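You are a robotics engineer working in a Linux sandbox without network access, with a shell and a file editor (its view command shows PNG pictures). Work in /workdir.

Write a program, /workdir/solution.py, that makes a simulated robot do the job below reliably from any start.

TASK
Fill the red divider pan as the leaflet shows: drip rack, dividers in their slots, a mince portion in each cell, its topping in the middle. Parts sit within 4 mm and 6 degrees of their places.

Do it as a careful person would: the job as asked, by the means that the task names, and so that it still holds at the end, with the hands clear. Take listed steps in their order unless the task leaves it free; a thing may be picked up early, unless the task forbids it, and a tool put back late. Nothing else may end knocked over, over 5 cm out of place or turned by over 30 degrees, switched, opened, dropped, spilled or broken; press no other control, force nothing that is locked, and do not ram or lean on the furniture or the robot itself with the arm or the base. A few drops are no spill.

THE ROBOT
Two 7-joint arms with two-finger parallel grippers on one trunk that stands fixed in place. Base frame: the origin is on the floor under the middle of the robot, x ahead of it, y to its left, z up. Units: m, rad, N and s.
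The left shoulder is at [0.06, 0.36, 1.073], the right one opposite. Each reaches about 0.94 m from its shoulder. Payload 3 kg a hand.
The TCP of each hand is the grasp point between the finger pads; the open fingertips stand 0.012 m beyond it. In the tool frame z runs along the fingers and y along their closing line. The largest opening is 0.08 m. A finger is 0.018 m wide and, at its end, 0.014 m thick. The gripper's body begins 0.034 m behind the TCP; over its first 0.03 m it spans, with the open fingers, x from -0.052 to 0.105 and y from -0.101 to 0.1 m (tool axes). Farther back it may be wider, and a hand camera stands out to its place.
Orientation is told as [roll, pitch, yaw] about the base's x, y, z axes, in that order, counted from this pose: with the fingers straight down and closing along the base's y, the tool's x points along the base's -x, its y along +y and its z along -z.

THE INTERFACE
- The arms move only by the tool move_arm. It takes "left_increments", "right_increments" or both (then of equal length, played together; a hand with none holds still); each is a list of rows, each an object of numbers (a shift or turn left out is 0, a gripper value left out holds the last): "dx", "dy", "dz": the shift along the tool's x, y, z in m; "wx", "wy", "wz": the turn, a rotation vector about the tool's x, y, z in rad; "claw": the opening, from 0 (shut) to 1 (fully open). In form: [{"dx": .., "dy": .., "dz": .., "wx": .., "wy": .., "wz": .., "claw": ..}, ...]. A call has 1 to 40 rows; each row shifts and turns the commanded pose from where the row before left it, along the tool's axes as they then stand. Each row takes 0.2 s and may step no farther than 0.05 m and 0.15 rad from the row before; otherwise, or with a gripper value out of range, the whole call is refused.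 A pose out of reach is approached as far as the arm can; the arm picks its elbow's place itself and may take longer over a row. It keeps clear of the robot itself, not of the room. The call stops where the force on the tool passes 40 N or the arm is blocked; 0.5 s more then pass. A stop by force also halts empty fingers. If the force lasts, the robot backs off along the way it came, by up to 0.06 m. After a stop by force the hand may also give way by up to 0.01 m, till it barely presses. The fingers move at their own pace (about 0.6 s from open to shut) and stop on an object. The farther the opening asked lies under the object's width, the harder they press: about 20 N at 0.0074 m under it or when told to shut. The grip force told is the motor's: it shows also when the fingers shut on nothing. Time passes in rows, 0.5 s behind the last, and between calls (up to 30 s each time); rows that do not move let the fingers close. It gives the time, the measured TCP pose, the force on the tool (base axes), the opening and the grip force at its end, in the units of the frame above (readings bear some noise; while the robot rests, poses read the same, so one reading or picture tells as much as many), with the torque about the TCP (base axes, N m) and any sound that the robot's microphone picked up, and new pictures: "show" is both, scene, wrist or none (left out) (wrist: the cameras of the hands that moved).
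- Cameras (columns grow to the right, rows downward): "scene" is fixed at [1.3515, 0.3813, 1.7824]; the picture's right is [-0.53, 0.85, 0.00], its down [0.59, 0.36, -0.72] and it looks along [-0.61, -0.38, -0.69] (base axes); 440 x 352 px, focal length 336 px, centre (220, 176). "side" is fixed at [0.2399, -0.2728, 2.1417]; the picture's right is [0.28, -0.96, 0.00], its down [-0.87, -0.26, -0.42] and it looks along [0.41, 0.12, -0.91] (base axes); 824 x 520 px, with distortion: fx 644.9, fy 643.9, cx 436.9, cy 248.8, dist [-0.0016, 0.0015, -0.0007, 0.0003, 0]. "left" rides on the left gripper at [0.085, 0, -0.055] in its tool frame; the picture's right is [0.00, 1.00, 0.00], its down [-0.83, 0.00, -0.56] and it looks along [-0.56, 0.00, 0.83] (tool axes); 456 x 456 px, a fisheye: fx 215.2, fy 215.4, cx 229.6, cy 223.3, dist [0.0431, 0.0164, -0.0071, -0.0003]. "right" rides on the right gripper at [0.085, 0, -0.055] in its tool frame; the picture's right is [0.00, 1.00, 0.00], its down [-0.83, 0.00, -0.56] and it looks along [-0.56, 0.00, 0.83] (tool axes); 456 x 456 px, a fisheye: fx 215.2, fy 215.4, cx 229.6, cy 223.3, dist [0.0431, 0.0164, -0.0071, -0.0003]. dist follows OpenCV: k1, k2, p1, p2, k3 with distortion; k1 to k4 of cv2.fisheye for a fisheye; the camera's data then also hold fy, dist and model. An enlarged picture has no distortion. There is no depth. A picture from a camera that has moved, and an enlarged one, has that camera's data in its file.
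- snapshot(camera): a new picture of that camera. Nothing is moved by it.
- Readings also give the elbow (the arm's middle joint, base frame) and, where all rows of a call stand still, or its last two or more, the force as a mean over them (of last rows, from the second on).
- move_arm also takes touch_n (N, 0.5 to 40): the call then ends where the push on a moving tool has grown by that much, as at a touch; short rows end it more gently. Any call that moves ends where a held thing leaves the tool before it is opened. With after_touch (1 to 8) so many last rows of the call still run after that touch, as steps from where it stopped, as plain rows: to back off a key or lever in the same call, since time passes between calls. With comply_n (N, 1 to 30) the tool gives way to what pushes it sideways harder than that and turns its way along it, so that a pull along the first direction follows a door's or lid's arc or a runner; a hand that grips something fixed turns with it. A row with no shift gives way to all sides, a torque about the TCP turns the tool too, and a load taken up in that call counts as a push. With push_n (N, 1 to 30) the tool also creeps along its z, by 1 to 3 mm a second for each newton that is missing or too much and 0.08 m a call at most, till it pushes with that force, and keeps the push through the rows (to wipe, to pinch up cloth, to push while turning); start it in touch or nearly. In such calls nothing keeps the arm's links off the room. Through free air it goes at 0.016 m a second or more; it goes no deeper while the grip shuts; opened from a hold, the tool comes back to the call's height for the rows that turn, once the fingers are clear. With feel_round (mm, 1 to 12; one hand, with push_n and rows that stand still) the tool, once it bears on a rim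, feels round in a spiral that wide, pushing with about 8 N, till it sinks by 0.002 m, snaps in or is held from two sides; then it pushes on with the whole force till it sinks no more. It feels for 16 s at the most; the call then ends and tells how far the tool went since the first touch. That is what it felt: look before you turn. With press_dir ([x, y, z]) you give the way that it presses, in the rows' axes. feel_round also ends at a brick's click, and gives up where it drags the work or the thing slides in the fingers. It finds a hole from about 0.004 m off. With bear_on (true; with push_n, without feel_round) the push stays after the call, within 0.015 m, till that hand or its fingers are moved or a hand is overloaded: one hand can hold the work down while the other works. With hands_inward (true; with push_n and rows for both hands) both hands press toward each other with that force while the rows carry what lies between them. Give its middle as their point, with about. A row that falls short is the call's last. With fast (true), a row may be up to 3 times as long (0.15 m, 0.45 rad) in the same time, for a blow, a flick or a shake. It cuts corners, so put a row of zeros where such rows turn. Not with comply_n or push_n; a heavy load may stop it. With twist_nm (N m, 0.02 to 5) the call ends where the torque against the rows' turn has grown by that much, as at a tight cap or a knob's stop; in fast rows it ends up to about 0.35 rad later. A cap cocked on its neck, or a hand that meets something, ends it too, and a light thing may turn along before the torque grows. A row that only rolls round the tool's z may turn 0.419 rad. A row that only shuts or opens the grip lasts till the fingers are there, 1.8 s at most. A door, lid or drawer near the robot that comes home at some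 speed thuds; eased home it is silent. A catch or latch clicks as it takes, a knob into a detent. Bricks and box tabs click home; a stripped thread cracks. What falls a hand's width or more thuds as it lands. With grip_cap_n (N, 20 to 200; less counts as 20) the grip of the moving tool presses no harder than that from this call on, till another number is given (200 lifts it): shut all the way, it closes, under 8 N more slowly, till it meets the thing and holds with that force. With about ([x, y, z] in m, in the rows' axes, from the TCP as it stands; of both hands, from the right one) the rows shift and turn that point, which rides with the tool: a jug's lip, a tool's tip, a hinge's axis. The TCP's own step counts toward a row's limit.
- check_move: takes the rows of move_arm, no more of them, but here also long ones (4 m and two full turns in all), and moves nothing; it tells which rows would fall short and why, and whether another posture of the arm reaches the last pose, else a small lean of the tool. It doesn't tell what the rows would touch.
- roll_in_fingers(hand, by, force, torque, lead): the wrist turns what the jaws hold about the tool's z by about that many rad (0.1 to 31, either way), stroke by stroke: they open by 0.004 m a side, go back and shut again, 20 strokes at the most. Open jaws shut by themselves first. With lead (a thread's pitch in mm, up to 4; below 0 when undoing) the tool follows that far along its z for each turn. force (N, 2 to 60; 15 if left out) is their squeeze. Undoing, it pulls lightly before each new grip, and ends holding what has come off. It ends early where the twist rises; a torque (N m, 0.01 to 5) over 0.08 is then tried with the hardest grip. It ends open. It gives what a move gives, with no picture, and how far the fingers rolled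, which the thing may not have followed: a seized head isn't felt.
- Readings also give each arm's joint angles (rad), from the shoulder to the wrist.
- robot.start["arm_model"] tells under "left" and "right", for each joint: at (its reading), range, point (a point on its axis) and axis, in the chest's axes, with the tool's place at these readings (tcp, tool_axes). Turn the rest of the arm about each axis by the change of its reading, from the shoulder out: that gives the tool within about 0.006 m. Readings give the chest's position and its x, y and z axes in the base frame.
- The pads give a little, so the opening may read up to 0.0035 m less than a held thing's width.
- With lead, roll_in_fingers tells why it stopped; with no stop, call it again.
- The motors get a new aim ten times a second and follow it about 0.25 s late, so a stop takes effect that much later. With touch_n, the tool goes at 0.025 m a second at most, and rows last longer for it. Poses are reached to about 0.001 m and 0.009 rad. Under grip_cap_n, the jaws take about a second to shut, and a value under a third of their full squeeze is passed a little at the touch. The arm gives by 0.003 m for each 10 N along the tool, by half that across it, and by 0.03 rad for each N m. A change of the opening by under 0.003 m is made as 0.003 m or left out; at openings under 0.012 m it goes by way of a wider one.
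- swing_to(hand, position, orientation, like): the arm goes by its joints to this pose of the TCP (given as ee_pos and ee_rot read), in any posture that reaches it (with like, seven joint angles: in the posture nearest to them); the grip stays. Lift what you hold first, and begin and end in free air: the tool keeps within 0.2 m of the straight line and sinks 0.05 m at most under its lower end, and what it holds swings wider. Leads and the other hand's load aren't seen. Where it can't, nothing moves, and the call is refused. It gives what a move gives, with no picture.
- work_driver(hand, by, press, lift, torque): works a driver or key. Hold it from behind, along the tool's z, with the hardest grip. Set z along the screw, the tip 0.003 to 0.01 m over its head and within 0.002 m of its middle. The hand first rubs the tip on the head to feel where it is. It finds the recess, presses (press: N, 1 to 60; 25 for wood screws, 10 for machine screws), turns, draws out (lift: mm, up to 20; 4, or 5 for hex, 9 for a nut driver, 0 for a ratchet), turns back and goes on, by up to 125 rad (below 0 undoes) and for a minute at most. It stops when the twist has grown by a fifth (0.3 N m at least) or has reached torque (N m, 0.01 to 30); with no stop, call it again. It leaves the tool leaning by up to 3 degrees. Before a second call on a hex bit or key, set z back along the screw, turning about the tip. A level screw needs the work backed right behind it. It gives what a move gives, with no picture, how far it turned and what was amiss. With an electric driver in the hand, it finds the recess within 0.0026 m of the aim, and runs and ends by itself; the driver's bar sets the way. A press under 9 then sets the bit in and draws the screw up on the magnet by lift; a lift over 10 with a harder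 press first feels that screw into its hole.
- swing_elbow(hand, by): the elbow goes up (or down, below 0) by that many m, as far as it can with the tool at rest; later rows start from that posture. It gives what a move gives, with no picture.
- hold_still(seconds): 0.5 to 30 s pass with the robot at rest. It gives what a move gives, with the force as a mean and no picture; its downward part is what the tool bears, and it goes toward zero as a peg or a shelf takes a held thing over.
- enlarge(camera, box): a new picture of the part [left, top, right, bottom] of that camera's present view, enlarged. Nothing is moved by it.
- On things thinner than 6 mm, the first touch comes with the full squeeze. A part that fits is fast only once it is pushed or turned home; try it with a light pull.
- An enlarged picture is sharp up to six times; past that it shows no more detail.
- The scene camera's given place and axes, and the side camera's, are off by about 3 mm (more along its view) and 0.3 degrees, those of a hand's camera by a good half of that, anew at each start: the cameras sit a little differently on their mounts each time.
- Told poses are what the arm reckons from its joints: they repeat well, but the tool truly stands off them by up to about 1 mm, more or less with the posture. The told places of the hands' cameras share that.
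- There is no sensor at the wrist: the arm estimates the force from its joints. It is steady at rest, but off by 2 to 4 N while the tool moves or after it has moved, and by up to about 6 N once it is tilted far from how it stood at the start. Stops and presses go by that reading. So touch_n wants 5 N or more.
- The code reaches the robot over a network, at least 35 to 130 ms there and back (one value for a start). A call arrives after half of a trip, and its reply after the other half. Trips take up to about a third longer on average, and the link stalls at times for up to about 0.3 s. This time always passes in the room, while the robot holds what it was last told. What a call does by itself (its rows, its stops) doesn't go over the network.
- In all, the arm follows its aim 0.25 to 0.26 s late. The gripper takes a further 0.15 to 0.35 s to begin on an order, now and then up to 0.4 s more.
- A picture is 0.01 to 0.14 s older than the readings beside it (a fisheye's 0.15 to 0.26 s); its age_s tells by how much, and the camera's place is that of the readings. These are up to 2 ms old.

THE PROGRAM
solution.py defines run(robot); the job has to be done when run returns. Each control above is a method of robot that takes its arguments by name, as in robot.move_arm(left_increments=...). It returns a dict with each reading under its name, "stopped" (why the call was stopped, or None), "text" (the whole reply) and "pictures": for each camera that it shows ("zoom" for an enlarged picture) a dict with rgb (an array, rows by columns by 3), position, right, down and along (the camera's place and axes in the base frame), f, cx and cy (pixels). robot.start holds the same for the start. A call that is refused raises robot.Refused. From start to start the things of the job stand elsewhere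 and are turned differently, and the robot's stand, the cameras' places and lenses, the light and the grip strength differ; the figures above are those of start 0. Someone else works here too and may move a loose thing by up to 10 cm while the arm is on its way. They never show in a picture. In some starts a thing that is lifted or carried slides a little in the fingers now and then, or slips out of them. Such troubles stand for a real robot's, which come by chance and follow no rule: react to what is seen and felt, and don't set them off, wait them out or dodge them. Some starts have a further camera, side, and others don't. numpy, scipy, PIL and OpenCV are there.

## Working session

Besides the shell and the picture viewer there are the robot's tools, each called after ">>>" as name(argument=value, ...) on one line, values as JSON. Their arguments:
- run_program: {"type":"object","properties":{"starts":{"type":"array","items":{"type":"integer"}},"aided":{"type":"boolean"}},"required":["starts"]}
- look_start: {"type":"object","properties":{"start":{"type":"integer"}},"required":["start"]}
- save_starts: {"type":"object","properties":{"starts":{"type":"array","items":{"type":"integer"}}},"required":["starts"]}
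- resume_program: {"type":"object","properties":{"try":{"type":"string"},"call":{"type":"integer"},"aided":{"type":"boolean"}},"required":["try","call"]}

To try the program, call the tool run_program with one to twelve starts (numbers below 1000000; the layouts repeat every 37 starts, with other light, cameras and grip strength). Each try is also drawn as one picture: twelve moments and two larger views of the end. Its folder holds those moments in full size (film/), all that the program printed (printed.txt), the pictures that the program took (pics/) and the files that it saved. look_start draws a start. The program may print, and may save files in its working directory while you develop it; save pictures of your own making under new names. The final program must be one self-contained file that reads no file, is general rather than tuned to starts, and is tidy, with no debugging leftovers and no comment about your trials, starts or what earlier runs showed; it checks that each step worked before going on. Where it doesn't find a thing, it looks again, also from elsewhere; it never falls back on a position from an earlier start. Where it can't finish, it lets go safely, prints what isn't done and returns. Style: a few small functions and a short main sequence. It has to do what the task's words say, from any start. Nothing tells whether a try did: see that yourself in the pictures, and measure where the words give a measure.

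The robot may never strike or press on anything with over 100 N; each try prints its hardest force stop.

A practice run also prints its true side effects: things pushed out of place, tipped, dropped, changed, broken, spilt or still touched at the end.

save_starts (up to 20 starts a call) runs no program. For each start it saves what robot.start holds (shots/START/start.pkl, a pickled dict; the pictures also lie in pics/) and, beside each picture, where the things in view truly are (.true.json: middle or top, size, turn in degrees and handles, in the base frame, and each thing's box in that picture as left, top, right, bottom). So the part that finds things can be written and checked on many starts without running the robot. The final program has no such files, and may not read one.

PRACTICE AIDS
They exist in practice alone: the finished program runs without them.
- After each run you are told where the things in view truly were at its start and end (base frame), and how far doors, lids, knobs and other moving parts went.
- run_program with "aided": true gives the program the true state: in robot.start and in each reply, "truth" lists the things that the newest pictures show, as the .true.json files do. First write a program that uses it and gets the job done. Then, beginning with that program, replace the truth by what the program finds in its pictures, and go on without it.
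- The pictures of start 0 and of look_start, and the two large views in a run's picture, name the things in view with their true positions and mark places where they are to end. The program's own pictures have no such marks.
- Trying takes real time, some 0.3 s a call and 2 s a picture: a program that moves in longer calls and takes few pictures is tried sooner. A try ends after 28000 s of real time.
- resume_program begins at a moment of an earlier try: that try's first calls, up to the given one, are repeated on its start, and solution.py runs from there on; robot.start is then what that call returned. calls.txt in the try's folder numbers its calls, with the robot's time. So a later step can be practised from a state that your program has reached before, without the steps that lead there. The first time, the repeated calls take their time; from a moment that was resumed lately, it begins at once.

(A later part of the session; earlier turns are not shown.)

```bash
cd /workdir; cat src/a_geom.py src/b_arm.py
```

```text
"""Fill the divider pan as the leaflet shows: rack, dividers, mince, toppings.

Poses are 4x4 matrices in the base frame. A thing's frame lies in the middle of its underside, with y along the
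line on which the fingers close. A hand's frame lies in the TCP, with z up the fingers and y along their closing line.
"""
from collections import namedtuple
from copy import copy
from functools import lru_cache
from itertools import product

import cv2
import numpy as np
from numpy.linalg import inv, norm
from scipy.spatial import ConvexHull
from scipy.spatial.transform import Rotation

MM = 0.001
COUNTER, BOARD = 0.910, 0.922
BOARD_HALF = np.array([0.11, 0.42])
HOLDERS = [(-0.042, 0.22), (-0.085, 0.29), (-0.042, 0.355)]  # the dividers' stands on the board
CELLS = [0.0825, 0.0275, -0.0275, -0.0825]  # their middles along the pan
TOPPINGS = ["onion", "green pepper", "egg", "orange pepper"]  # from left to right on the leaflet


# ---------------------------------------------------------------- poses and shapes

def frame(x=0.0, y=0.0, z=0.0, roll=0.0, pitch=0.0, yaw=0.0):
    """The pose that is turned by yaw, then tipped by the level rotation vector (roll, pitch)."""
    pose = np.eye(4)
    tip, turn = (cv2.Rodrigues(np.array(vector, float))[0] for vector in ((roll, pitch, 0), (0, 0, yaw)))
    pose[:3, :3] = tip @ turn
    pose[:3, 3] = x, y, z
    return pose


def unframe(pose):
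    """The six numbers that frame() makes this pose of."""
    up, turn = pose[:3, 2], pose[:3, :3]
    tip = np.array([-up[1], up[0]]) / np.sinc(np.arccos(np.clip(up[2], -0.999, 1)) / np.pi)
    return np.r_[pose[:3, 3], tip, np.arctan2(turn[1, 0] - turn[0, 1], turn[0, 0] + turn[1, 1])]


def raised(pose, height):
    return frame(z=height) @ pose


def apply(pose, points):
    return points @ np.swapaxes(pose[..., :3, :3], -1, -2) + pose[..., None, :3, 3]


def apart(pose, other):
    return norm(pose[:3, 3] - other[:3, 3])


def wrapped(angle, period=2 * np.pi):
    return (angle + period / 2) % period - period / 2


def box(xs, ys, zs):
    """The corners of a box whose limits are given in mm."""
    return np.array(list(product(xs, ys, zs)), float) * MM


def rounded(half_x, half_y, corner, levels):
    """An upright body with rounded corners; levels holds its (height, inset) pairs, all in mm."""
    angle = (np.arange(32) + 0.5) * np.pi / 16
    ring = np.c_[np.cos(angle), np.sin(angle)]
    core = np.sign(ring) * (half_x - corner, half_y - corner)
    return np.vstack([np.c_[core + ring * (corner - inset), np.full(32, z)] for z, inset in levels]) * MM


def mirrored(*parts):
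    return [part * (side, side, 1) for part in parts for side in (1, -1)]


SLICE = [rounded(19.7, 19.7, 19.7, [(0, 0), (10.5, 0)])]
SHAPES = {  # convex parts
    "pan": mirrored(box((53, 56), (-116, 116), (0, 61)), box((-56, 56), (113, 116), (0, 61)),
                    box((-40, 40), (116, 132), (58, 61))),
    "rack": [box((-46.5, 46.5), (-110, 110), (7, 9))] + mirrored(box((-20.5, 20.5), (104, 112), (64, 84))),
    "divider": [np.vstack([box((-50, 50), (-1, 1), (0,)), box((-52, 52), (-1, 1), (49,))])],
    "mince": [rounded(44.4, 23, 11, [(0, 3), (1, 1), (3.5, 0), (34, 0), (38, 1.2), (40.6, 3.7), (41.8, 8)])],
    **{name: SLICE for name in TOPPINGS},
}
Grip = namedtuple("Grip", "width tips offset force")  # between the pads; fingertips' height; off the middle; least squeeze
GRIPS = {"rack": Grip(0.008, 0.065, 0.108, None), "divider": Grip(0.002, 0.035, 0.0, None),
         "mince": Grip(0.047, 0.024, 0.0, 3.3), **{name: Grip(0.040, 0.002, 0.0, 1.5) for name in TOPPINGS}}


def hand_parts(gap):
    """The hand's convex parts: fingers, body, wrist, the box beside it and the camera."""
    y = gap / 2 / MM
    finger = np.vstack([box((-9, 9), (y, y + 14.5), (-12.5,)), box((-10, 10), (y, y + 26), (21,))])
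    return mirrored(finger, box((-11, 11), (y + 10, y + 26), (21, 33))) + [
        box((-20, 20), (-104, 104), (32, 105)), box((-45, 45), (-45, 45), (108, 200)),
        box((28, 54), (-13, 13), (44, 80)), box((-108, -72), (-13, 13), (44, 82))]


class Thing:
    def __init__(self, kind, pose):
        self.kind, self.pose = kind, pose

    def parts(self):
        return [apply(self.pose, part) for part in SHAPES[self.kind]]

    def middle(self):
        return apply(self.pose, np.vstack(SHAPES[self.kind])).mean(0)

    def holds(self, point):
        """Whether the point lies within this thing's bounds."""
        local, corners = apply(inv(self.pose), point[None])[0], np.vstack(SHAPES[self.kind])
        return ((corners.min(0) - 0.005 < local) & (local < corners.max(0) + 0.005)).all()


# ---------------------------------------------------------------- the arms

class Arm:
    REACH = 0.715  # from the shoulder to the wrist
    TWIST = 2.6  # the last joint's travel to either side

    def __init__(self, robot, name, side):
        self.robot, self.name, self.side = robot, name, side
        self.shoulder = np.array([0.06, 0.36 * side, 1.073])
        self.reading, self.mount_errors = robot.start, []

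    @property
    def pose(self):
        pose = frame(*self.reading[self.name + "_ee_pos"])
        pose[:3, :3] = Rotation.from_euler("xyz", self.reading[self.name + "_ee_rot"]).as_matrix()
        return pose

    @property
    def gap(self):
        return self.reading[self.name + "_finger_gap"]

    @property
    def squeeze(self):
        return self.reading[self.name + "_grasp_force"]

    def span(self, poses):
        """How far the wrist has to be from the shoulder for these poses of the hand."""
        up = poses[..., :3, 2]
        way = poses[..., :3, 3] + 0.207 * up - self.shoulder
        along = (way * up).sum(-1)
        return np.hypot(along, norm(way - along[..., None] * up, axis=-1) - 0.088)

    def twist(self, poses):
        """How far the last joint stands from the middle of its travel."""
        way = poses[..., :3, 3] + 0.207 * poses[..., :3, 2] - self.shoulder
        yaw = np.arctan2(poses[..., 1, 0] - poses[..., 0, 1], poses[..., 0, 0] + poses[..., 1, 1])
        return wrapped(yaw - np.arctan2(way[..., 1], way[..., 0]) + self.side * np.pi / 4)

    def within_reach(self, pose):
        """The pose, drawn toward the shoulder as far as need be."""
        pose = pose.copy()
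        while self.span(pose) > self.REACH:
            way = pose[:2, 3] - self.shoulder[:2]
            pose[:2, 3] -= way / norm(way) * MM
        return pose

    def path(self, *goals, step=0.035):
        """Short steps from here through the goals that turn the hand the way its last joint allows."""
        poses = [self.pose]
        for goal in map(self.within_reach, goals):
            first, last = unframe(poses[-1]), unframe(goal)
            turn = self.twist(goal) - self.twist(poses[-1])
            way = np.r_[last[:5] - first[:5], turn + wrapped(last[5] - first[5] - turn)]
            count = int(max(norm(way[:3]) / step, norm(way[3:]) / 0.12)) + 1
            poses += [self.within_reach(frame(*(first + way * (index + 1) / count))) for index in range(count)]
        return np.array(poses)

    def send(self, rows, **options):
        """Play rows; False if the arm was stopped on the way."""
        for first in range(0, len(rows), 40):
            self.reading = self.robot.move_arm(**{self.name + "_increments": rows[first:first + 40]}, **options)
            if self.reading["stopped"]:
                return False
        return True

    def move(self, *goals, gap=None, **options):
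        """Go through the poses in turn; False if the arm was stopped on the way."""
        poses, rows = self.path(*goals), []
        for before, after in zip(poses, poses[1:]):
            step = inv(before) @ after
            numbers = np.r_[step[:3, 3], Rotation.from_matrix(step[:3, :3]).as_rotvec()] * (-1, 1, -1, -1, 1, -1)
            rows.append(dict(zip(("dx", "dy", "dz", "wx", "wy", "wz"), numbers.tolist())))
        if gap is not None:
            rows[0]["claw"] = gap / 0.08
        return self.send(rows, **options)

    def fingers(self, gap, wait=0, **options):
        self.send([{"claw": float(np.clip(gap / 0.08, 0, 1))}] + [{}] * wait, **options)

    def pinch(self, kind):
        """Shut the fingers on steel, or on food just far enough to bear it."""
        width, *_, force = GRIPS[kind]
        if force is None:
            return self.fingers(0, grip_cap_n=200)
        asked = width - 0.0012 - force / 3300
        for _ in range(5):
            self.fingers(asked, 4, grip_cap_n=20)
            if self.squeeze > force or self.gap < width - 0.006:
                return
            asked -= min(force + 1.3 - self.squeeze, 4.5) / 3000
            self.fingers(self.gap + 0.005)

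    def has(self, kind):
        return self.squeeze > 0.5 and self.gap > 0.5 * GRIPS[kind].width

    def view(self):
        """The last picture, with the camera's place set right by where the open fingers show."""
        view = View(self.reading["pictures"][self.name], self.pose, self.gap)
        if self.gap > 0.0797 and len(self.mount_errors) < 7:
            self.mount_errors.append(mount_error(view))
        view.eye -= self.pose[:3, :3] @ np.median(self.mount_errors or [np.zeros(3)], 0)
        return view

    def look(self):
        self.send([{}] * 5, show="wrist")
        return self.view()
```

```bash
cd /workdir; cat src/c_vision.py
```

```text
# ---------------------------------------------------------------- seeing

ANY = (-9, 9)
COLOURS = {  # limits of brightness, redness and blueness, each as a logarithm and counted from the board's
    "yellow": (ANY, (-0.15, 0.15), (-0.25, 0.22)),
    "red": (ANY, (0.62, 9), (0.05, 9)),
    "mince": ((-1.7, 0.3), (0.12, 0.72), (-0.1, 0.55)),
    "steel": (ANY, (-0.3, 0.2), (0.2, 0.8)),
    "green": (ANY, (-9, -0.12), (-9, 0.25)),
    "orange": (ANY, (0.12, 0.8), (-9, 0.03)),
    "white": ((-0.25, 9), (-0.2, 0.08), (0.2, 0.7)),
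    "yolk": (ANY, (-0.05, 0.3), (-9, -0.22)),
}


def solids(parts):
    """The bounding planes of convex parts."""
    planes = [np.unique(ConvexHull(part).equations.round(6), axis=0) for part in parts]
    return np.array([np.resize(own, (max(map(len, planes)), 4)) for own in planes], np.float32)


class Outline:
    """Convex parts of one colour."""

    def __init__(self, colour, *parts):
        self.colour, self.parts, self.solids, ends, sides = colour, parts, solids(parts), [], []
        for hull in map(ConvexHull, parts):
            for (face, corner), other in np.ndenumerate(hull.neighbors):
                if face < other and not np.allclose(*hull.equations[[face, other]]):
                    ends.append(hull.points[np.delete(hull.simplices[face], corner)])
                    sides.append(hull.equations[[face, other]])
        self.ends, self.sides = np.array(ends), np.array(sides)

    def contour(self, eye):
        """Points along the silhouette as seen from the eye, their outward normals and their weights."""
        facing = self.sides @ np.r_[eye, 1] > 0
        edges = np.flatnonzero(facing[:, 0] != facing[:, 1])
        lengths = norm(self.ends[edges, 1] - self.ends[edges, 0], axis=1) / 0.005
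        counts = np.ceil(lengths).astype(int)
        shares = np.concatenate([(np.arange(count) + 0.5) / count for count in counts])[:, None]
        edges = edges.repeat(counts)
        way = self.ends[edges, 1] - self.ends[edges, 0]
        points = self.ends[edges, 0] + shares * way
        normals = np.cross(way, points - eye)
        sines = norm(normals, axis=1) / norm(way, axis=1) / norm(points - eye, axis=1)
        normals *= (np.sign((normals * self.sides[edges, :, :3].sum(1)).sum(1)) / norm(normals, axis=1))[:, None]
        outer = ~crosses(self.solids, eye, points + normals * MM, 9)
        return points[outer], normals[outer], ((lengths / counts).repeat(counts) * sines)[outer]


def crosses(planes, eye, points, depth=1.0, margin=0.0):
    """Whether the sight lines to the points meet one of the solids within this share of their length."""
    slope = planes[..., :3] @ np.float32(points - eye).T + 1e-12
    share = np.float32(margin - planes @ np.r_[eye, 1])[..., None] / slope
    enter, leave = np.where(slope < 0, share, 0).max(1), np.where(slope > 0, share, depth).min(1)
    return (np.maximum(enter, 0) < np.minimum(leave, depth)).any(0)


HOLES = [box((x - 2.5, x + 2.5), (y - 2.5, y + 2.5), (8.9, 9))
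         for x, y in product((np.arange(4) - 1.5) * 20, (np.arange(12) - 5.5) * 17.47)]
OUTLINES = {
    "board": [Outline("yellow", box((-110, 110), (-420, 420), (-12, 0)))],
    "pan": [Outline("red", rounded(55.3, 115.6, 4, [(58.5, 0), (60.5, 0)]), box((-39.4, 39.4), (-131.5, 131.5), (58, 61))),
            Outline("dark", box((-54.3, 54.3), (-113.8, 113.8), (61.4, 61.5)))],
    "rack": [Outline("hole", *HOLES), Outline("steel", SHAPES["rack"][0])],
    "divider": [Outline("steel", box((-52, 52), (-1, 1), (48.8, 49)))],
    "mince": [Outline("mince", *SHAPES["mince"])],
    "onion": [Outline("purple", *SLICE)],
    "green pepper": [Outline("green", *SLICE)],
    "egg": [Outline("yolk", rounded(11.5, 11.5, 11.5, [(10.4, 0), (10.5, 0)])), Outline("white", *SLICE)],
    "orange pepper": [Outline("orange", *SLICE)],
}
SOLIDS = {kind: solids(parts) for kind, parts in SHAPES.items()}
FINGER = [box((-9, -8.9), (49.3, 54.4), (-10, 8)), box((-9, -8.9), (52.4, 67), (21.7, 40)),
          np.vstack([box((-9, -8.9), (48, 55.8), (5.3,)), box((-9, -8.9), (59, 67), (22,))])]
FINGERS = [Outline("bright", *FINGER, *(part * (1, -1, 1) for part in FINGER))]  # white faces of the open fingers


class View:
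    """A picture from a hand's camera."""

    def __init__(self, picture, hand, gap):
        self.lens, self.hand, self.gap, self.eye = picture, hand, gap, np.array(picture["position"])
        self.axes = np.column_stack([picture[name] for name in ("right", "down", "along")])
        self.fingers = solids(hand_parts(gap)[:5])
        self.rgb = cv2.GaussianBlur(picture["rgb"].astype(np.float32), (0, 0), 0.6) + 8
        red, green, blue = cv2.split(np.log(self.rgb))
        tones = np.dstack([(red + green + blue) / 3, red - green, blue - green])
        board = tones[(abs(tones[..., 1:] - (0.15, -0.58)) < (0.13, 0.2)).all(-1)]
        self.tones = tones - np.float32(np.median(board, 0) if len(board) > 2000 else (4.4, 0.15, -0.57))
        self.scores = {}

    def score(self, colour):
        """From 0 to 1, how much each pixel has this colour."""
        if colour not in self.scores:
            light = self.tones[..., 0].copy()
            if colour == "hole":
                disc = cv2.getStructuringElement(cv2.MORPH_ELLIPSE, (15, 15))
                self.scores[colour] = np.clip(cv2.morphologyEx(light, cv2.MORPH_BLACKHAT, disc) / 0.5, 0, 1)
            elif colour == "purple":
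                self.scores[colour] = np.clip((self.tones[..., 2] - 0.3) / 0.35, 0, 1)
            elif colour in ("bright", "dark"):
                contrast = light - cv2.blur(light, (25, 25))
                self.scores[colour] = np.clip(0.5 + (contrast if colour == "bright" else -contrast), 0, 1)
            else:
                low, high = np.float32(COLOURS[colour]).T
                inside = np.minimum(self.tones - low, high - self.tones) / np.float32((0.5, 0.14, 0.14))
                self.scores[colour] = np.clip(inside.min(-1) + 0.5, 0, 1)
        return self.scores[colour]

    def project(self, points):
        local = (points - self.eye) @ self.axes
        across = norm(local[..., :2], axis=-1, keepdims=True) + 1e-12
        angle = np.arctan2(across, local[..., 2:])
        angle = angle * np.polyval([*self.lens["dist"][::-1], 1], np.minimum(angle, 1.3) ** 2)
        pixels = local[..., :2] / across * angle * (self.lens["f"], self.lens["fy"])
        return np.float32(pixels + (self.lens["cx"] - 0.5, self.lens["cy"] - 0.5))

    def sample(self, image, points):
        return cv2.remap(image, self.project(points), None, cv2.INTER_LINEAR, borderMode=cv2.BORDER_REPLICATE)

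    def shows(self, points, things=()):
        """Whether the points lie in the picture, with neither the hand nor one of the things before them."""
        off_centre = self.project(points) - np.array(self.rgb.shape[1::-1]) / 2
        shown = (abs(off_centre).max(-1) < len(self.rgb) / 2 - 5) & (norm(off_centre, axis=-1) < 1.1 * self.lens["f"])
        for pose, planes in [(self.hand, self.fingers)] + [(thing.pose, SOLIDS[thing.kind]) for thing in things]:
            local = apply(inv(pose), np.vstack([self.eye, points[shown]]))
            shown[shown] = ~crosses(planes, local[0], local[1:], margin=MM)
        return shown

    def edges(self, colour, points, normals, reach):
        """Along each normal, where the likeliest edge of this colour lies, how clear it is, and the search's step."""
        steps = np.maximum(norm(points - self.eye, axis=1) / self.lens["f"] * 0.7, reach / 5)
        ticks = np.arange(-14, 15)
        lines = points[:, None] + normals[:, None] * (steps[:, None] * ticks)[..., None]
        rgb, score = self.sample(self.rgb, lines), self.sample(self.score(colour), lines)
        change = norm(rgb[:, 4:-2] - rgb[:, 2:-4], axis=-1) / rgb.mean((1, 2))[:, None]
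        fall = (score[:, :-6] + score[:, 1:-5] - score[:, 5:-1] - score[:, 6:]) / 2
        clarity = change / (change + 0.3) * (0.15 + fall.clip(0))
        peaks = (change[:, 1:-1] >= change[:, :-2]) & (change[:, 1:-1] > change[:, 2:])
        nearness = np.exp(-0.5 * (ticks[4:-4] / np.maximum(reach / steps, 2.0)[:, None]) ** 2)
        rated = clarity[:, 1:-1] * peaks * nearness
        best, rows = rated.argmax(1), np.arange(len(points))
        before, peak, after = (change[rows, best + k] for k in range(3))
        tick = ticks[4:-4][best] + np.clip(0.5 * (after - before) / (2 * peak - before - after + 1e-6), -0.5, 0.5)
        return tick * steps, rated[rows, best], steps


def fit(outlines, pose, views, slack, reach=0.008, things=(), alike=()):
    """The pose near the given one whose outlines lie on the pictures' edges, and how well they do, from 0 to 1.

    Slack tells how far it may be off, along (mm) and about (degrees) its own axes. Things may hide it; those of them
    that are alike also blot out the edges that they stand behind.
    """
    pivot = frame(*np.vstack(outlines[-1].parts).mean(0))
    prior = np.diag(1 / np.r_[np.multiply(slack[:3], MM), np.radians(slack[3:])] ** 2)
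    first = pose = pose @ pivot
    for reach in np.r_[np.geomspace(reach, MM, 7), MM, MM]:
        normal, pull, found, total = prior.copy(), prior @ unframe(inv(pose) @ first), 0, 1e-9
        for view, outline in product(views, outlines):
            own = pose @ inv(pivot)
            eye = apply(inv(own), view.eye[None])[0]
            local, outward, weights = outline.contour(eye)
            beside = local + outward * 0.002
            shown = view.shows(apply(own, local), things)
            for thing in alike:
                there = apply(inv(thing.pose) @ own, np.vstack([eye, beside]))
                shown &= ~crosses(SOLIDS[thing.kind], there[0], there[1:], 9)
            if shown.any():
                local, outward, weights = local[shown], outward[shown], weights[shown]
                offsets, clarity, steps = view.edges(outline.colour, apply(own, local), outward @ own[:3, :3].T, reach)
                levers = np.c_[outward, np.cross(local - pivot[:3, 3], outward)]
                weighted = levers.T * (weights * clarity / (steps ** 2 + (0.5 * MM) ** 2))
                normal, pull = normal + weighted @ levers, pull + weighted @ offsets
                found, total = found + weights @ np.minimum(clarity / 0.3, 1), total + weights.sum()
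                TRACE.append((view, apply(own, local), outward @ own[:3, :3].T, offsets, clarity, local, weights))
        pose = pose @ frame(*np.linalg.solve(normal, pull))
    return pose @ inv(pivot), found / (total + 3)


def mount_error(view):
    """How far the camera's told place is off, in the hand's axes."""
    body = copy(view)
    body.fingers = view.fingers[4:]
    return (inv(view.hand) @ fit(FINGERS, view.hand, [body], (2, 2, 2, 0.01, 0.01, 0.01), 0.003)[0])[:3, 3]


def stencil(outline, yaw, cell):
    """The outline from above, as weights on a grid: positive just inside it, negative just outside."""
    parts = [apply(frame(yaw=yaw), part)[:, 1::-1] / cell for part in outline.parts]
    half = np.ceil(abs(np.vstack(parts)).max(0)).astype(int) + 6
    inside = np.zeros(2 * half[::-1] + 1, np.uint8)
    for part in parts:
        cv2.fillConvexPoly(inside, cv2.convexHull(np.int32((part * 0.99 + half) * 16)), 1, shift=4)
    inner, outer = (cv2.distanceTransform(side, cv2.DIST_L2, 3) for side in (inside, 1 - inside))
    inner, outer = (np.float32((0 < depth) & (depth < 4.5)) for depth in (inner, outer))
    return inner / inner.sum() - outer / outer.sum()


def spot(kind, views, middle, half, level=BOARD):
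    """Where such a thing seems to stand, within half of the middle: (likeness, pose) pairs, the likeliest first."""
    cell = 0.005 if kind == "board" else 0.002
    xs, ys = (np.arange(mid - span, mid + span, cell) for mid, span in zip(middle, half))
    yaws = np.radians([0] if kind in TOPPINGS else range(-8, 9, 2) if kind == "board" else
                      range(-90, 90, 10 if kind == "mince" else 3))
    likeness = np.zeros((len(yaws), len(xs), len(ys)), np.float32)
    outlines = OUTLINES[kind][:1] if kind == "egg" else OUTLINES[kind]
    for outline in outlines:
        height = level + min(outline.parts[0][:, 2].max(), 0.03 if kind == "mince" else 1)
        grid = np.stack(np.broadcast_arrays(xs[:, None], ys, height), -1)
        coarse = grid[::5, ::5]
        weights = [cv2.resize(view.shows(coarse.reshape(-1, 3)).reshape(coarse.shape[:2])
                              * ((view.eye[2] - height) / norm(coarse - view.eye, axis=-1)) ** 12, grid.shape[1::-1])
                   for view in views]
        plan = sum(weight * view.sample(view.score(outline.colour), grid) for view, weight in zip(views, weights))
        plan = np.float32(plan / (sum(weights) + 1e-9))
        for layer, yaw in zip(likeness, yaws):
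            layer += cv2.filter2D(plan, -1, stencil(outline, yaw, cell), borderType=cv2.BORDER_CONSTANT)
    best = likeness.max(0) / len(outlines)
    peaks = np.argwhere((best == cv2.dilate(best, np.ones((13, 13)))) & (best > 0.08))
    found = [(best[i, j], frame(xs[i], ys[j], level, yaw=yaws[likeness[:, i, j].argmax()])) for i, j in peaks]
    return sorted(found, key=lambda pair: -pair[0])


def rests(kind, pose, board):
    """How a thing at about this place can lie: on the board, on the counter, or leaning from one to the other."""
    x, y, *_, yaw = unframe(inv(board) @ pose)
    side = np.argmax(abs(np.array([x, y])) - BOARD_HALF)
    out = np.sign([x, y]) * np.eye(2)[side]
    over = out @ (x, y) - BOARD_HALF[side]
    extent = (apply(frame(yaw=yaw), SHAPES[kind][0])[:, :2] @ out).max()
    tilt = np.arcsin((BOARD - COUNTER) / (np.clip(over, 0, extent) + extent))
    leaning = frame(x, y, -np.clip(over, 0, extent) * np.tan(tilt), -out[1] * tilt, out[0] * tilt, yaw)
    ways = [(over < 0.008, frame(x, y, yaw=yaw)), (-0.008 < over < extent + 0.008, leaning),
            (over > extent - 0.008, frame(x, y, COUNTER - BOARD, yaw=yaw))]
    return [board @ way for possible, way in ways if possible]
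TRACE = []
```

```bash
cd /workdir; cat src/d_plan.py; cat dev/spy.py
```

```text
# ---------------------------------------------------------------- planning grips

def surface(parts):
    """Points all over the undersides and flanks of these parts."""
    points = []
    for part in parts:
        low, high = part[part[:, 2] == part[:, 2].min()], part[part[:, 2] == part[:, 2].max()]
        for share in (0, 0.15, 0.4, 0.7, 1):
            level = low + share * (high - low) if len(part) == 8 else part * (1, 1, share)
            xs, ys = (np.linspace(a, b, int((b - a) / 0.006) + 2) for a, b in zip(level.min(0)[:2], level.max(0)[:2]))
            flank = share > 0 and np.ptp(xs) > 0.023
            points += product(xs[[0, -1]] if flank else xs, ys, level[:1, 2])
    return np.array(points)


@lru_cache
def hand_points(gap):
    return surface(hand_parts(gap))


class Relief:
    """How high things stand on and around the board, on a grid of 1 mm."""
    CORNER, SIZE = np.array([0.3, -0.6]), (900, 1500)

    def __init__(self, board, things):
        self.board = board
        heights = np.full(self.SIZE, COUNTER, np.float32)
        parts = [apply(board, box((-110, 110), (-420, 420), (0,)))]
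        parts += [apply(board @ frame(x, y), box((-8, 8), (-58, 58), (12,))) for x, y in HOLDERS]
        parts += [part for thing in things for part in thing.parts()]
        for part in sorted(parts, key=lambda part: part[:, 2].max()):
            outline = cv2.convexHull(np.column_stack(self.cells(part)[::-1]).astype(np.int32))
            cv2.fillConvexPoly(heights, outline, part[:, 2].max())
        self.grown = np.stack([cv2.dilate(heights, cv2.getStructuringElement(cv2.MORPH_ELLIPSE, (2 * mm + 1,) * 2))
                               for mm in (0, 3, 7)])

    def cells(self, points):
        cells = np.clip(np.rint((points[..., :2] - self.CORNER) / MM), 0, np.subtract(self.SIZE, 1)).astype(int)
        return cells[..., 0], cells[..., 1]

    def overlap(self, points):
        """How far the points would have to rise to be clear of things by 0, by 3 and by 7 mm all round."""
        rows, columns = self.cells(points)
        return np.maximum((self.grown[:, rows, columns] - points[..., 2]).max(-1), 0)

    def risk(self, points):
        """How deep the points reach behind and beside the board, where other kitchen things stand."""
        local = apply(inv(self.board), points[..., ::5, :])
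        outside = np.maximum(local[..., 0] - BOARD_HALF[0], abs(local[..., 1]) - BOARD_HALF[1])
        return np.maximum(np.minimum(2 * (outside - 0.03), 0.2) - local[..., 2], 0).max(-1)


def holds(kind):
    """The ways to hold a thing, as poses of the hand in its frame: leaning more or less about the closing line."""
    _, tips, offset, _ = GRIPS[kind]
    leans = np.radians([0, 10, -10, 20, -20, 30, -30, 40, -40, 50, -50])
    return np.array([frame(0, y, tips + 0.0125 * np.cos(lean) + 0.009 * abs(np.sin(lean)), pitch=lean)
                     for y in {offset, -offset} for lean in leans])


def turns(kind, skew=0.0, roll=0.0):
    """The turns under which a thing looks the same, each followed by a misfit about the grip."""
    count = 24 if kind in TOPPINGS else 2
    lift = frame(z=GRIPS[kind].tips)
    return np.array([lift @ frame(yaw=2 * np.pi * k / count + skew) @ frame(roll=roll) @ inv(lift)
                     for k in range(count)])


def effort(arms, poses, rise):
    """For each arm, what it costs to come straight down by rise into these poses; infinite out of reach."""
    above = poses.copy()
    above[..., 2, 3] += rise
    lean, costs = np.arccos(np.clip(poses[..., 2, 2], -1, 1)), []
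    for arm in arms:
        span, twist = np.maximum(arm.span(poses), arm.span(above)), abs(arm.twist(poses))
        cost = 4 * lean ** 2 + 0.1 * twist ** 2 + 3 * (np.maximum(span - 0.675, 0) / 0.04) ** 2
        costs.append(np.where((span < arm.REACH) & (twist < arm.TWIST) & (lean < 0.9), cost, np.inf))
    return np.array(costs)


def cheapest(options):
    """From (costs[arm, hold, turn], poses[hold, turn], opening) options, the best three for each arm and hold."""
    costs = np.concatenate([cost for cost, _, _ in options], 2)
    poses = np.concatenate([pose for _, pose, _ in options], 1)
    gaps = np.concatenate([np.full(cost.shape[2], gap) for cost, _, gap in options])
    best = costs.argmin(2)
    return costs.min(2), poses[np.arange(len(poses)), best], gaps[best]


def ways_to_take(arms, kind, pose, relief, rough=False):
    """Cost, hand pose and opening for each arm and hold. A rough grip may take the mince askew."""
    misfits = product((0, 0.3, -0.3, 0.6, -0.6), (0, 0.15, -0.15, 0.4, -0.4)) if rough and kind == "mince" else [(0, 0)]
    options = []
    for (skew, roll), (spare, price) in product(misfits, ((0.016, 0), (0.007, 1))):
        gap = min(GRIPS[kind].width / np.cos(skew) + 0.018 * abs(np.tan(skew)) + 0.02 * abs(roll) + spare, 0.08)
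        poses = pose @ turns(kind, skew, roll) @ holds(kind)[:, None]
        points = apply(poses, hand_points(gap))
        touching, close, near = relief.overlap(points)
        cost = 100 * (touching > 0) + 1000 * touching + 2 * (close > 0) + (near > 0) + 30 * relief.risk(points)
        options.append((effort(arms, poses, 0.035) + cost + price + 16 * abs(skew) + 40 * abs(roll), poses, gap))
    return cheapest(options)


def ways_to_put(arms, kind, goal, relief, grips=None, rolls=(0,)):
    """Cost, hand pose and opening for each arm and hold, with the hand as low as it can go over the goal."""
    grips, gap, options = holds(kind) if grips is None else grips, GRIPS[kind].width + 0.008, []
    for roll in rolls:
        poses = goal @ turns(kind, roll=roll) @ grips[:, None]
        points = apply(poses, hand_points(gap)) - (0, 0, MM)
        _, drop, close = relief.overlap(points)
        poses[..., 2, 3] += drop
        cost = (200 if kind == "mince" else 500) * drop + (close > drop + MM) + 30 * relief.risk(points)
        rise = np.maximum(BOARD + 0.068 - goal[2, 3] - drop, 0.01)
        options.append((effort(arms, poses, rise) + cost + 25 * abs(roll), poses, gap))
    return cheapest(options)


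def stopovers(kind, relief):
    """Free places on the board, those first that lie nearest to both shoulders."""
    footprint = np.array(list(product(np.linspace(-1, 1, 13), np.linspace(-1, 1, 9), [1])))
    footprint = footprint * (*SHAPES[kind][0].max(0)[:2], MM)
    places = np.array([relief.board @ frame(x, y, yaw=yaw) for x, y, yaw in product(
        np.arange(-0.08, 0.09, 0.02), np.arange(-0.38, 0.39, 0.02),
        np.arange(6 if kind == "mince" else 1) * np.pi / 6)])
    points = apply(places, footprint)
    on_board = (abs(apply(inv(relief.board), points)[..., :2]) < BOARD_HALF - 0.003).all((1, 2))
    places = places[on_board & (relief.overlap(points)[2] == 0)]
    return places[np.argsort(np.hypot(places[:, 0, 3] - 0.06, abs(places[:, 1, 3]) + 0.36))]


def route(arms, kind, pose, goal, relief):
    """The cost of getting a thing to its goal, and the stopover at which it had best be gripped anew, if any."""
    put = ways_to_put(arms, kind, goal, relief)[0]
    routes = [((ways_to_take(arms, kind, pose, relief)[0] + put).min(), None)]
    if routes[0][0] > put.min() + 7 and kind not in ("rack", "divider"):
        take = ways_to_take(arms, kind, pose, relief, rough=True)[0]
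        for place in stopovers(kind, relief)[:120:3] if routes[0][0] > take.min() + put.min() + 7 else ():
            first = take + ways_to_put(arms, kind, place, relief)[0]
            second = ways_to_take(arms, kind, place, relief)[0] + put
            routes.append((first.min() + second.min() + 6, place))
            if routes[-1][0] < take.min() + put.min() + 8:
                break
    return min(routes, key=lambda option: option[0])


def carriage(arm, kind, hold, end, relief, detours):
    """Poses that bring a held thing to above the end, low, and by the detour that crosses the fewest things."""
    load, ways = apply(inv(hold), surface(SHAPES[kind])), []
    for detour in detours:
        poses = arm.path(detour @ end, end, step=0.025)
        poses[:, 2, 3] = COUNTER
        points = apply(poses, np.vstack([load, hand_points(round(arm.gap, 3))]))
        heights = COUNTER + np.maximum(relief.overlap(points)[2], relief.risk(points)) + 0.012
        heights[-1] = max(heights[-1], end[2, 3] + 0.008)
        poses[:, 2, 3] = np.maximum.reduce([np.pad(heights, 2, "edge")[k:k + len(heights)] for k in range(5)])
        below = relief.grown[0][relief.cells(points[:, :len(load)])]
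        middles = apply(inv(relief.board), (poses @ inv(hold))[:, :3, 3])
        cost = 1 + 8 * (below > BOARD + 0.02).any(1) + 40 * (middles[:, 0] < -BOARD_HALF[0])
        ways.append((cost.sum() + 100 * (arm.span(detour @ end) > arm.REACH), poses))
    return min(ways, key=lambda way: way[0])[1]


import pickle, time
LOG = []; KITCHEN = []; LAST = {}
def note(*a):
    t = max(arm.reading['time_s'] for arm in KITCHEN[0].arms)
    print(f'{t:.0f}', *[np.round(x, 2).tolist() if isinstance(x, (np.ndarray, float, np.floating)) else x for x in a], file=open('notes.txt', 'a'))
def things_of(r):
    t = r.get('truth') or []
    return t['things'] if isinstance(t, dict) else t
def versus(thing):
    k = KITCHEN[0]; c = [t for T in LAST.values() for t in T if NAMES.get(t['name']) == thing.kind]
    if not c: return ''
    mid = apply(thing.pose, np.array([[0, 0, HEIGHT.get(thing.kind, .011) / 2]]))[0]
    t = min(c, key=lambda t: norm(t['centre'] - mid)); x = unframe(thing.pose)
    yaw = 0 if thing.kind in TOPPINGS else np.degrees(wrapped(x[5] - unframe(true_pose(t, k.board))[5], np.pi))
    return f"err{((mid - t['centre']) / MM).round(1).tolist()} tilt {np.degrees(norm(x[3:5])):.0f}/{t['tilt']} yaw {yaw:.1f}"
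def spy(cls, name):
    def deco(f):
        old = getattr(cls, name)
        setattr(cls, name, lambda self, *a, **k: f(old, self, *a, **k))
    return deco
@spy(Kitchen, '__init__')
def _(old, self, robot): old(self, robot); KITCHEN.append(self)
@spy(Arm, 'view')
def _(old, self):
    v = old(self); k = KITCHEN[0]; T = things_of(self.reading); f = __import__('sys')._getframe(2); chain = []
    while f and len(chain) < 12: chain.append(f.f_code.co_name); f = f.f_back
    label = next((c for c in chain if c in ('survey', 'inspect', 'approach', 'put', 'find_board', 'check_pan', 'recover')), chain[0])
    if label != 'survey': LAST.clear()
    LAST[len(LOG) % 4] = T; p = v.lens; TRACE.clear()
    LOG.append(dict(label=label, kind=getattr(k, 'now', None), pic=dict(p, rgb=cv2.imencode('.png', p['rgb'])[1]), truth=T, arm=self.name, pose=self.pose, gap=self.gap,
                    shift=self.pose[:3, :3].T @ (v.eye - p['position']), things=[(t.kind, t.pose) for t in k.others()], board=k.board, placed={tuple(s): t.pose for s, t in k.placed.items()}, t=self.reading['time_s']))
    pickle.dump(LOG[-1], open('log.pks', 'ab')); LOG[-1] = None
    return v
@spy(Arm, 'send')
def _(old, self, rows, **o):
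    r = old(self, rows, **o)
    if not r: note('STOP', str(self.reading['stopped'])[11:75], self.pose[:3, 3] * 1000, self.gap * 1000, self.squeeze)
    if self.reading.get('sound'): note('SOUND', self.reading['sound'])
    return r
@spy(Arm, 'pinch')
def _(old, self, kind): old(self, kind); note('pinch', self.name, self.gap * 1000, self.squeeze, 'lean', np.degrees(unframe(self.pose)[3:]).round())
@spy(Kitchen, 'survey')
def _(old, self, *a):
    old(self, *a); note('SURVEY', len(LOG) - 1, 'missing', [s.kind for s in STEPS if self.missing(s.kind)])
    for t in self.others():
        v = versus(t)
        if t not in self.placed.values() and v and (norm(eval(v[3:v.index(']') + 1])) > 3.5 or abs(eval(v.split()[-3].replace('/', '-'))) > 5): note('  ', t.kind, v)
@spy(Kitchen, 'measure')
def _(old, self, thing, views, *a):
    q = old(self, thing, views, *a)
    if not a: note('pre', len(LOG) - 1, thing.kind, q, versus(thing))
    return q
@spy(Kitchen, 'measure_held')
def _(old, self, arm, thing, hold, view):
    h = old(self, arm, thing, hold, view); d = unframe(hold @ inv(h)); note('held', len(LOG) - 1, (d[:3] / MM).round(1), np.degrees(d[3:]).round(), versus(thing)); return h
@spy(Kitchen, 'check_pan')
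def _(old, self, *a):
    b = self.pan.pose; r = old(self, *a)
    if not r or apart(b, self.pan.pose) > .0025: note('PAN', r, (self.pan.pose - b)[:2, 3] / MM, versus(self.pan))
    return r
@spy(Kitchen, 'inspect')
def _(old, self, steps):
    old(self, steps)
    for s in steps:
        c = [t for T in LAST.values() for t in T]; tr = ''
        pan = [t for t in c if NAMES.get(t['name']) == 'pan']; mine = [t for t in c if NAMES.get(t['name']) == s.kind]
        if pan and mine:
            P = max(true_pose(pan[0], self.board) @ turns('mince'), key=lambda P: np.trace(P.T @ self.pan.pose)) @ frame(0, s.along, s.height + HEIGHT.get(s.kind, .011) / 2)
            t = min(mine, key=lambda t: norm(t['centre'] - P[:3, 3])); tr = f"true {(apply(inv(P), np.array([t['centre']]))[0] / MM).round(1).tolist()} {t['tilt']}"
        note('PUT' if self.sits(s) else 'BAD', len(LOG) - 1, s.kind, round(s.along * 1000), *([(self.offset(s)[:3] / MM).round(1), np.degrees(self.offset(s)[3:]).round()] if s in self.placed else ['unseen']), tr)
@spy(Kitchen, 'fill')
def _(old, self, step): self.now = step.kind; return old(self, step)
@spy(Kitchen, 'put')
def _(old, self, arm, thing, hold, step, stopover=None):
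    r = old(self, arm, thing, hold, step, stopover)
    if not r or stopover is not None: note('LOST' if not r else 'RELAY', thing.kind)
    return r
plain_run = run
def run(robot):
    try: plain_run(robot)
    finally: note('cpu', time.process_time(), __import__('resource').getrusage(0).ru_maxrss // 1000)
```

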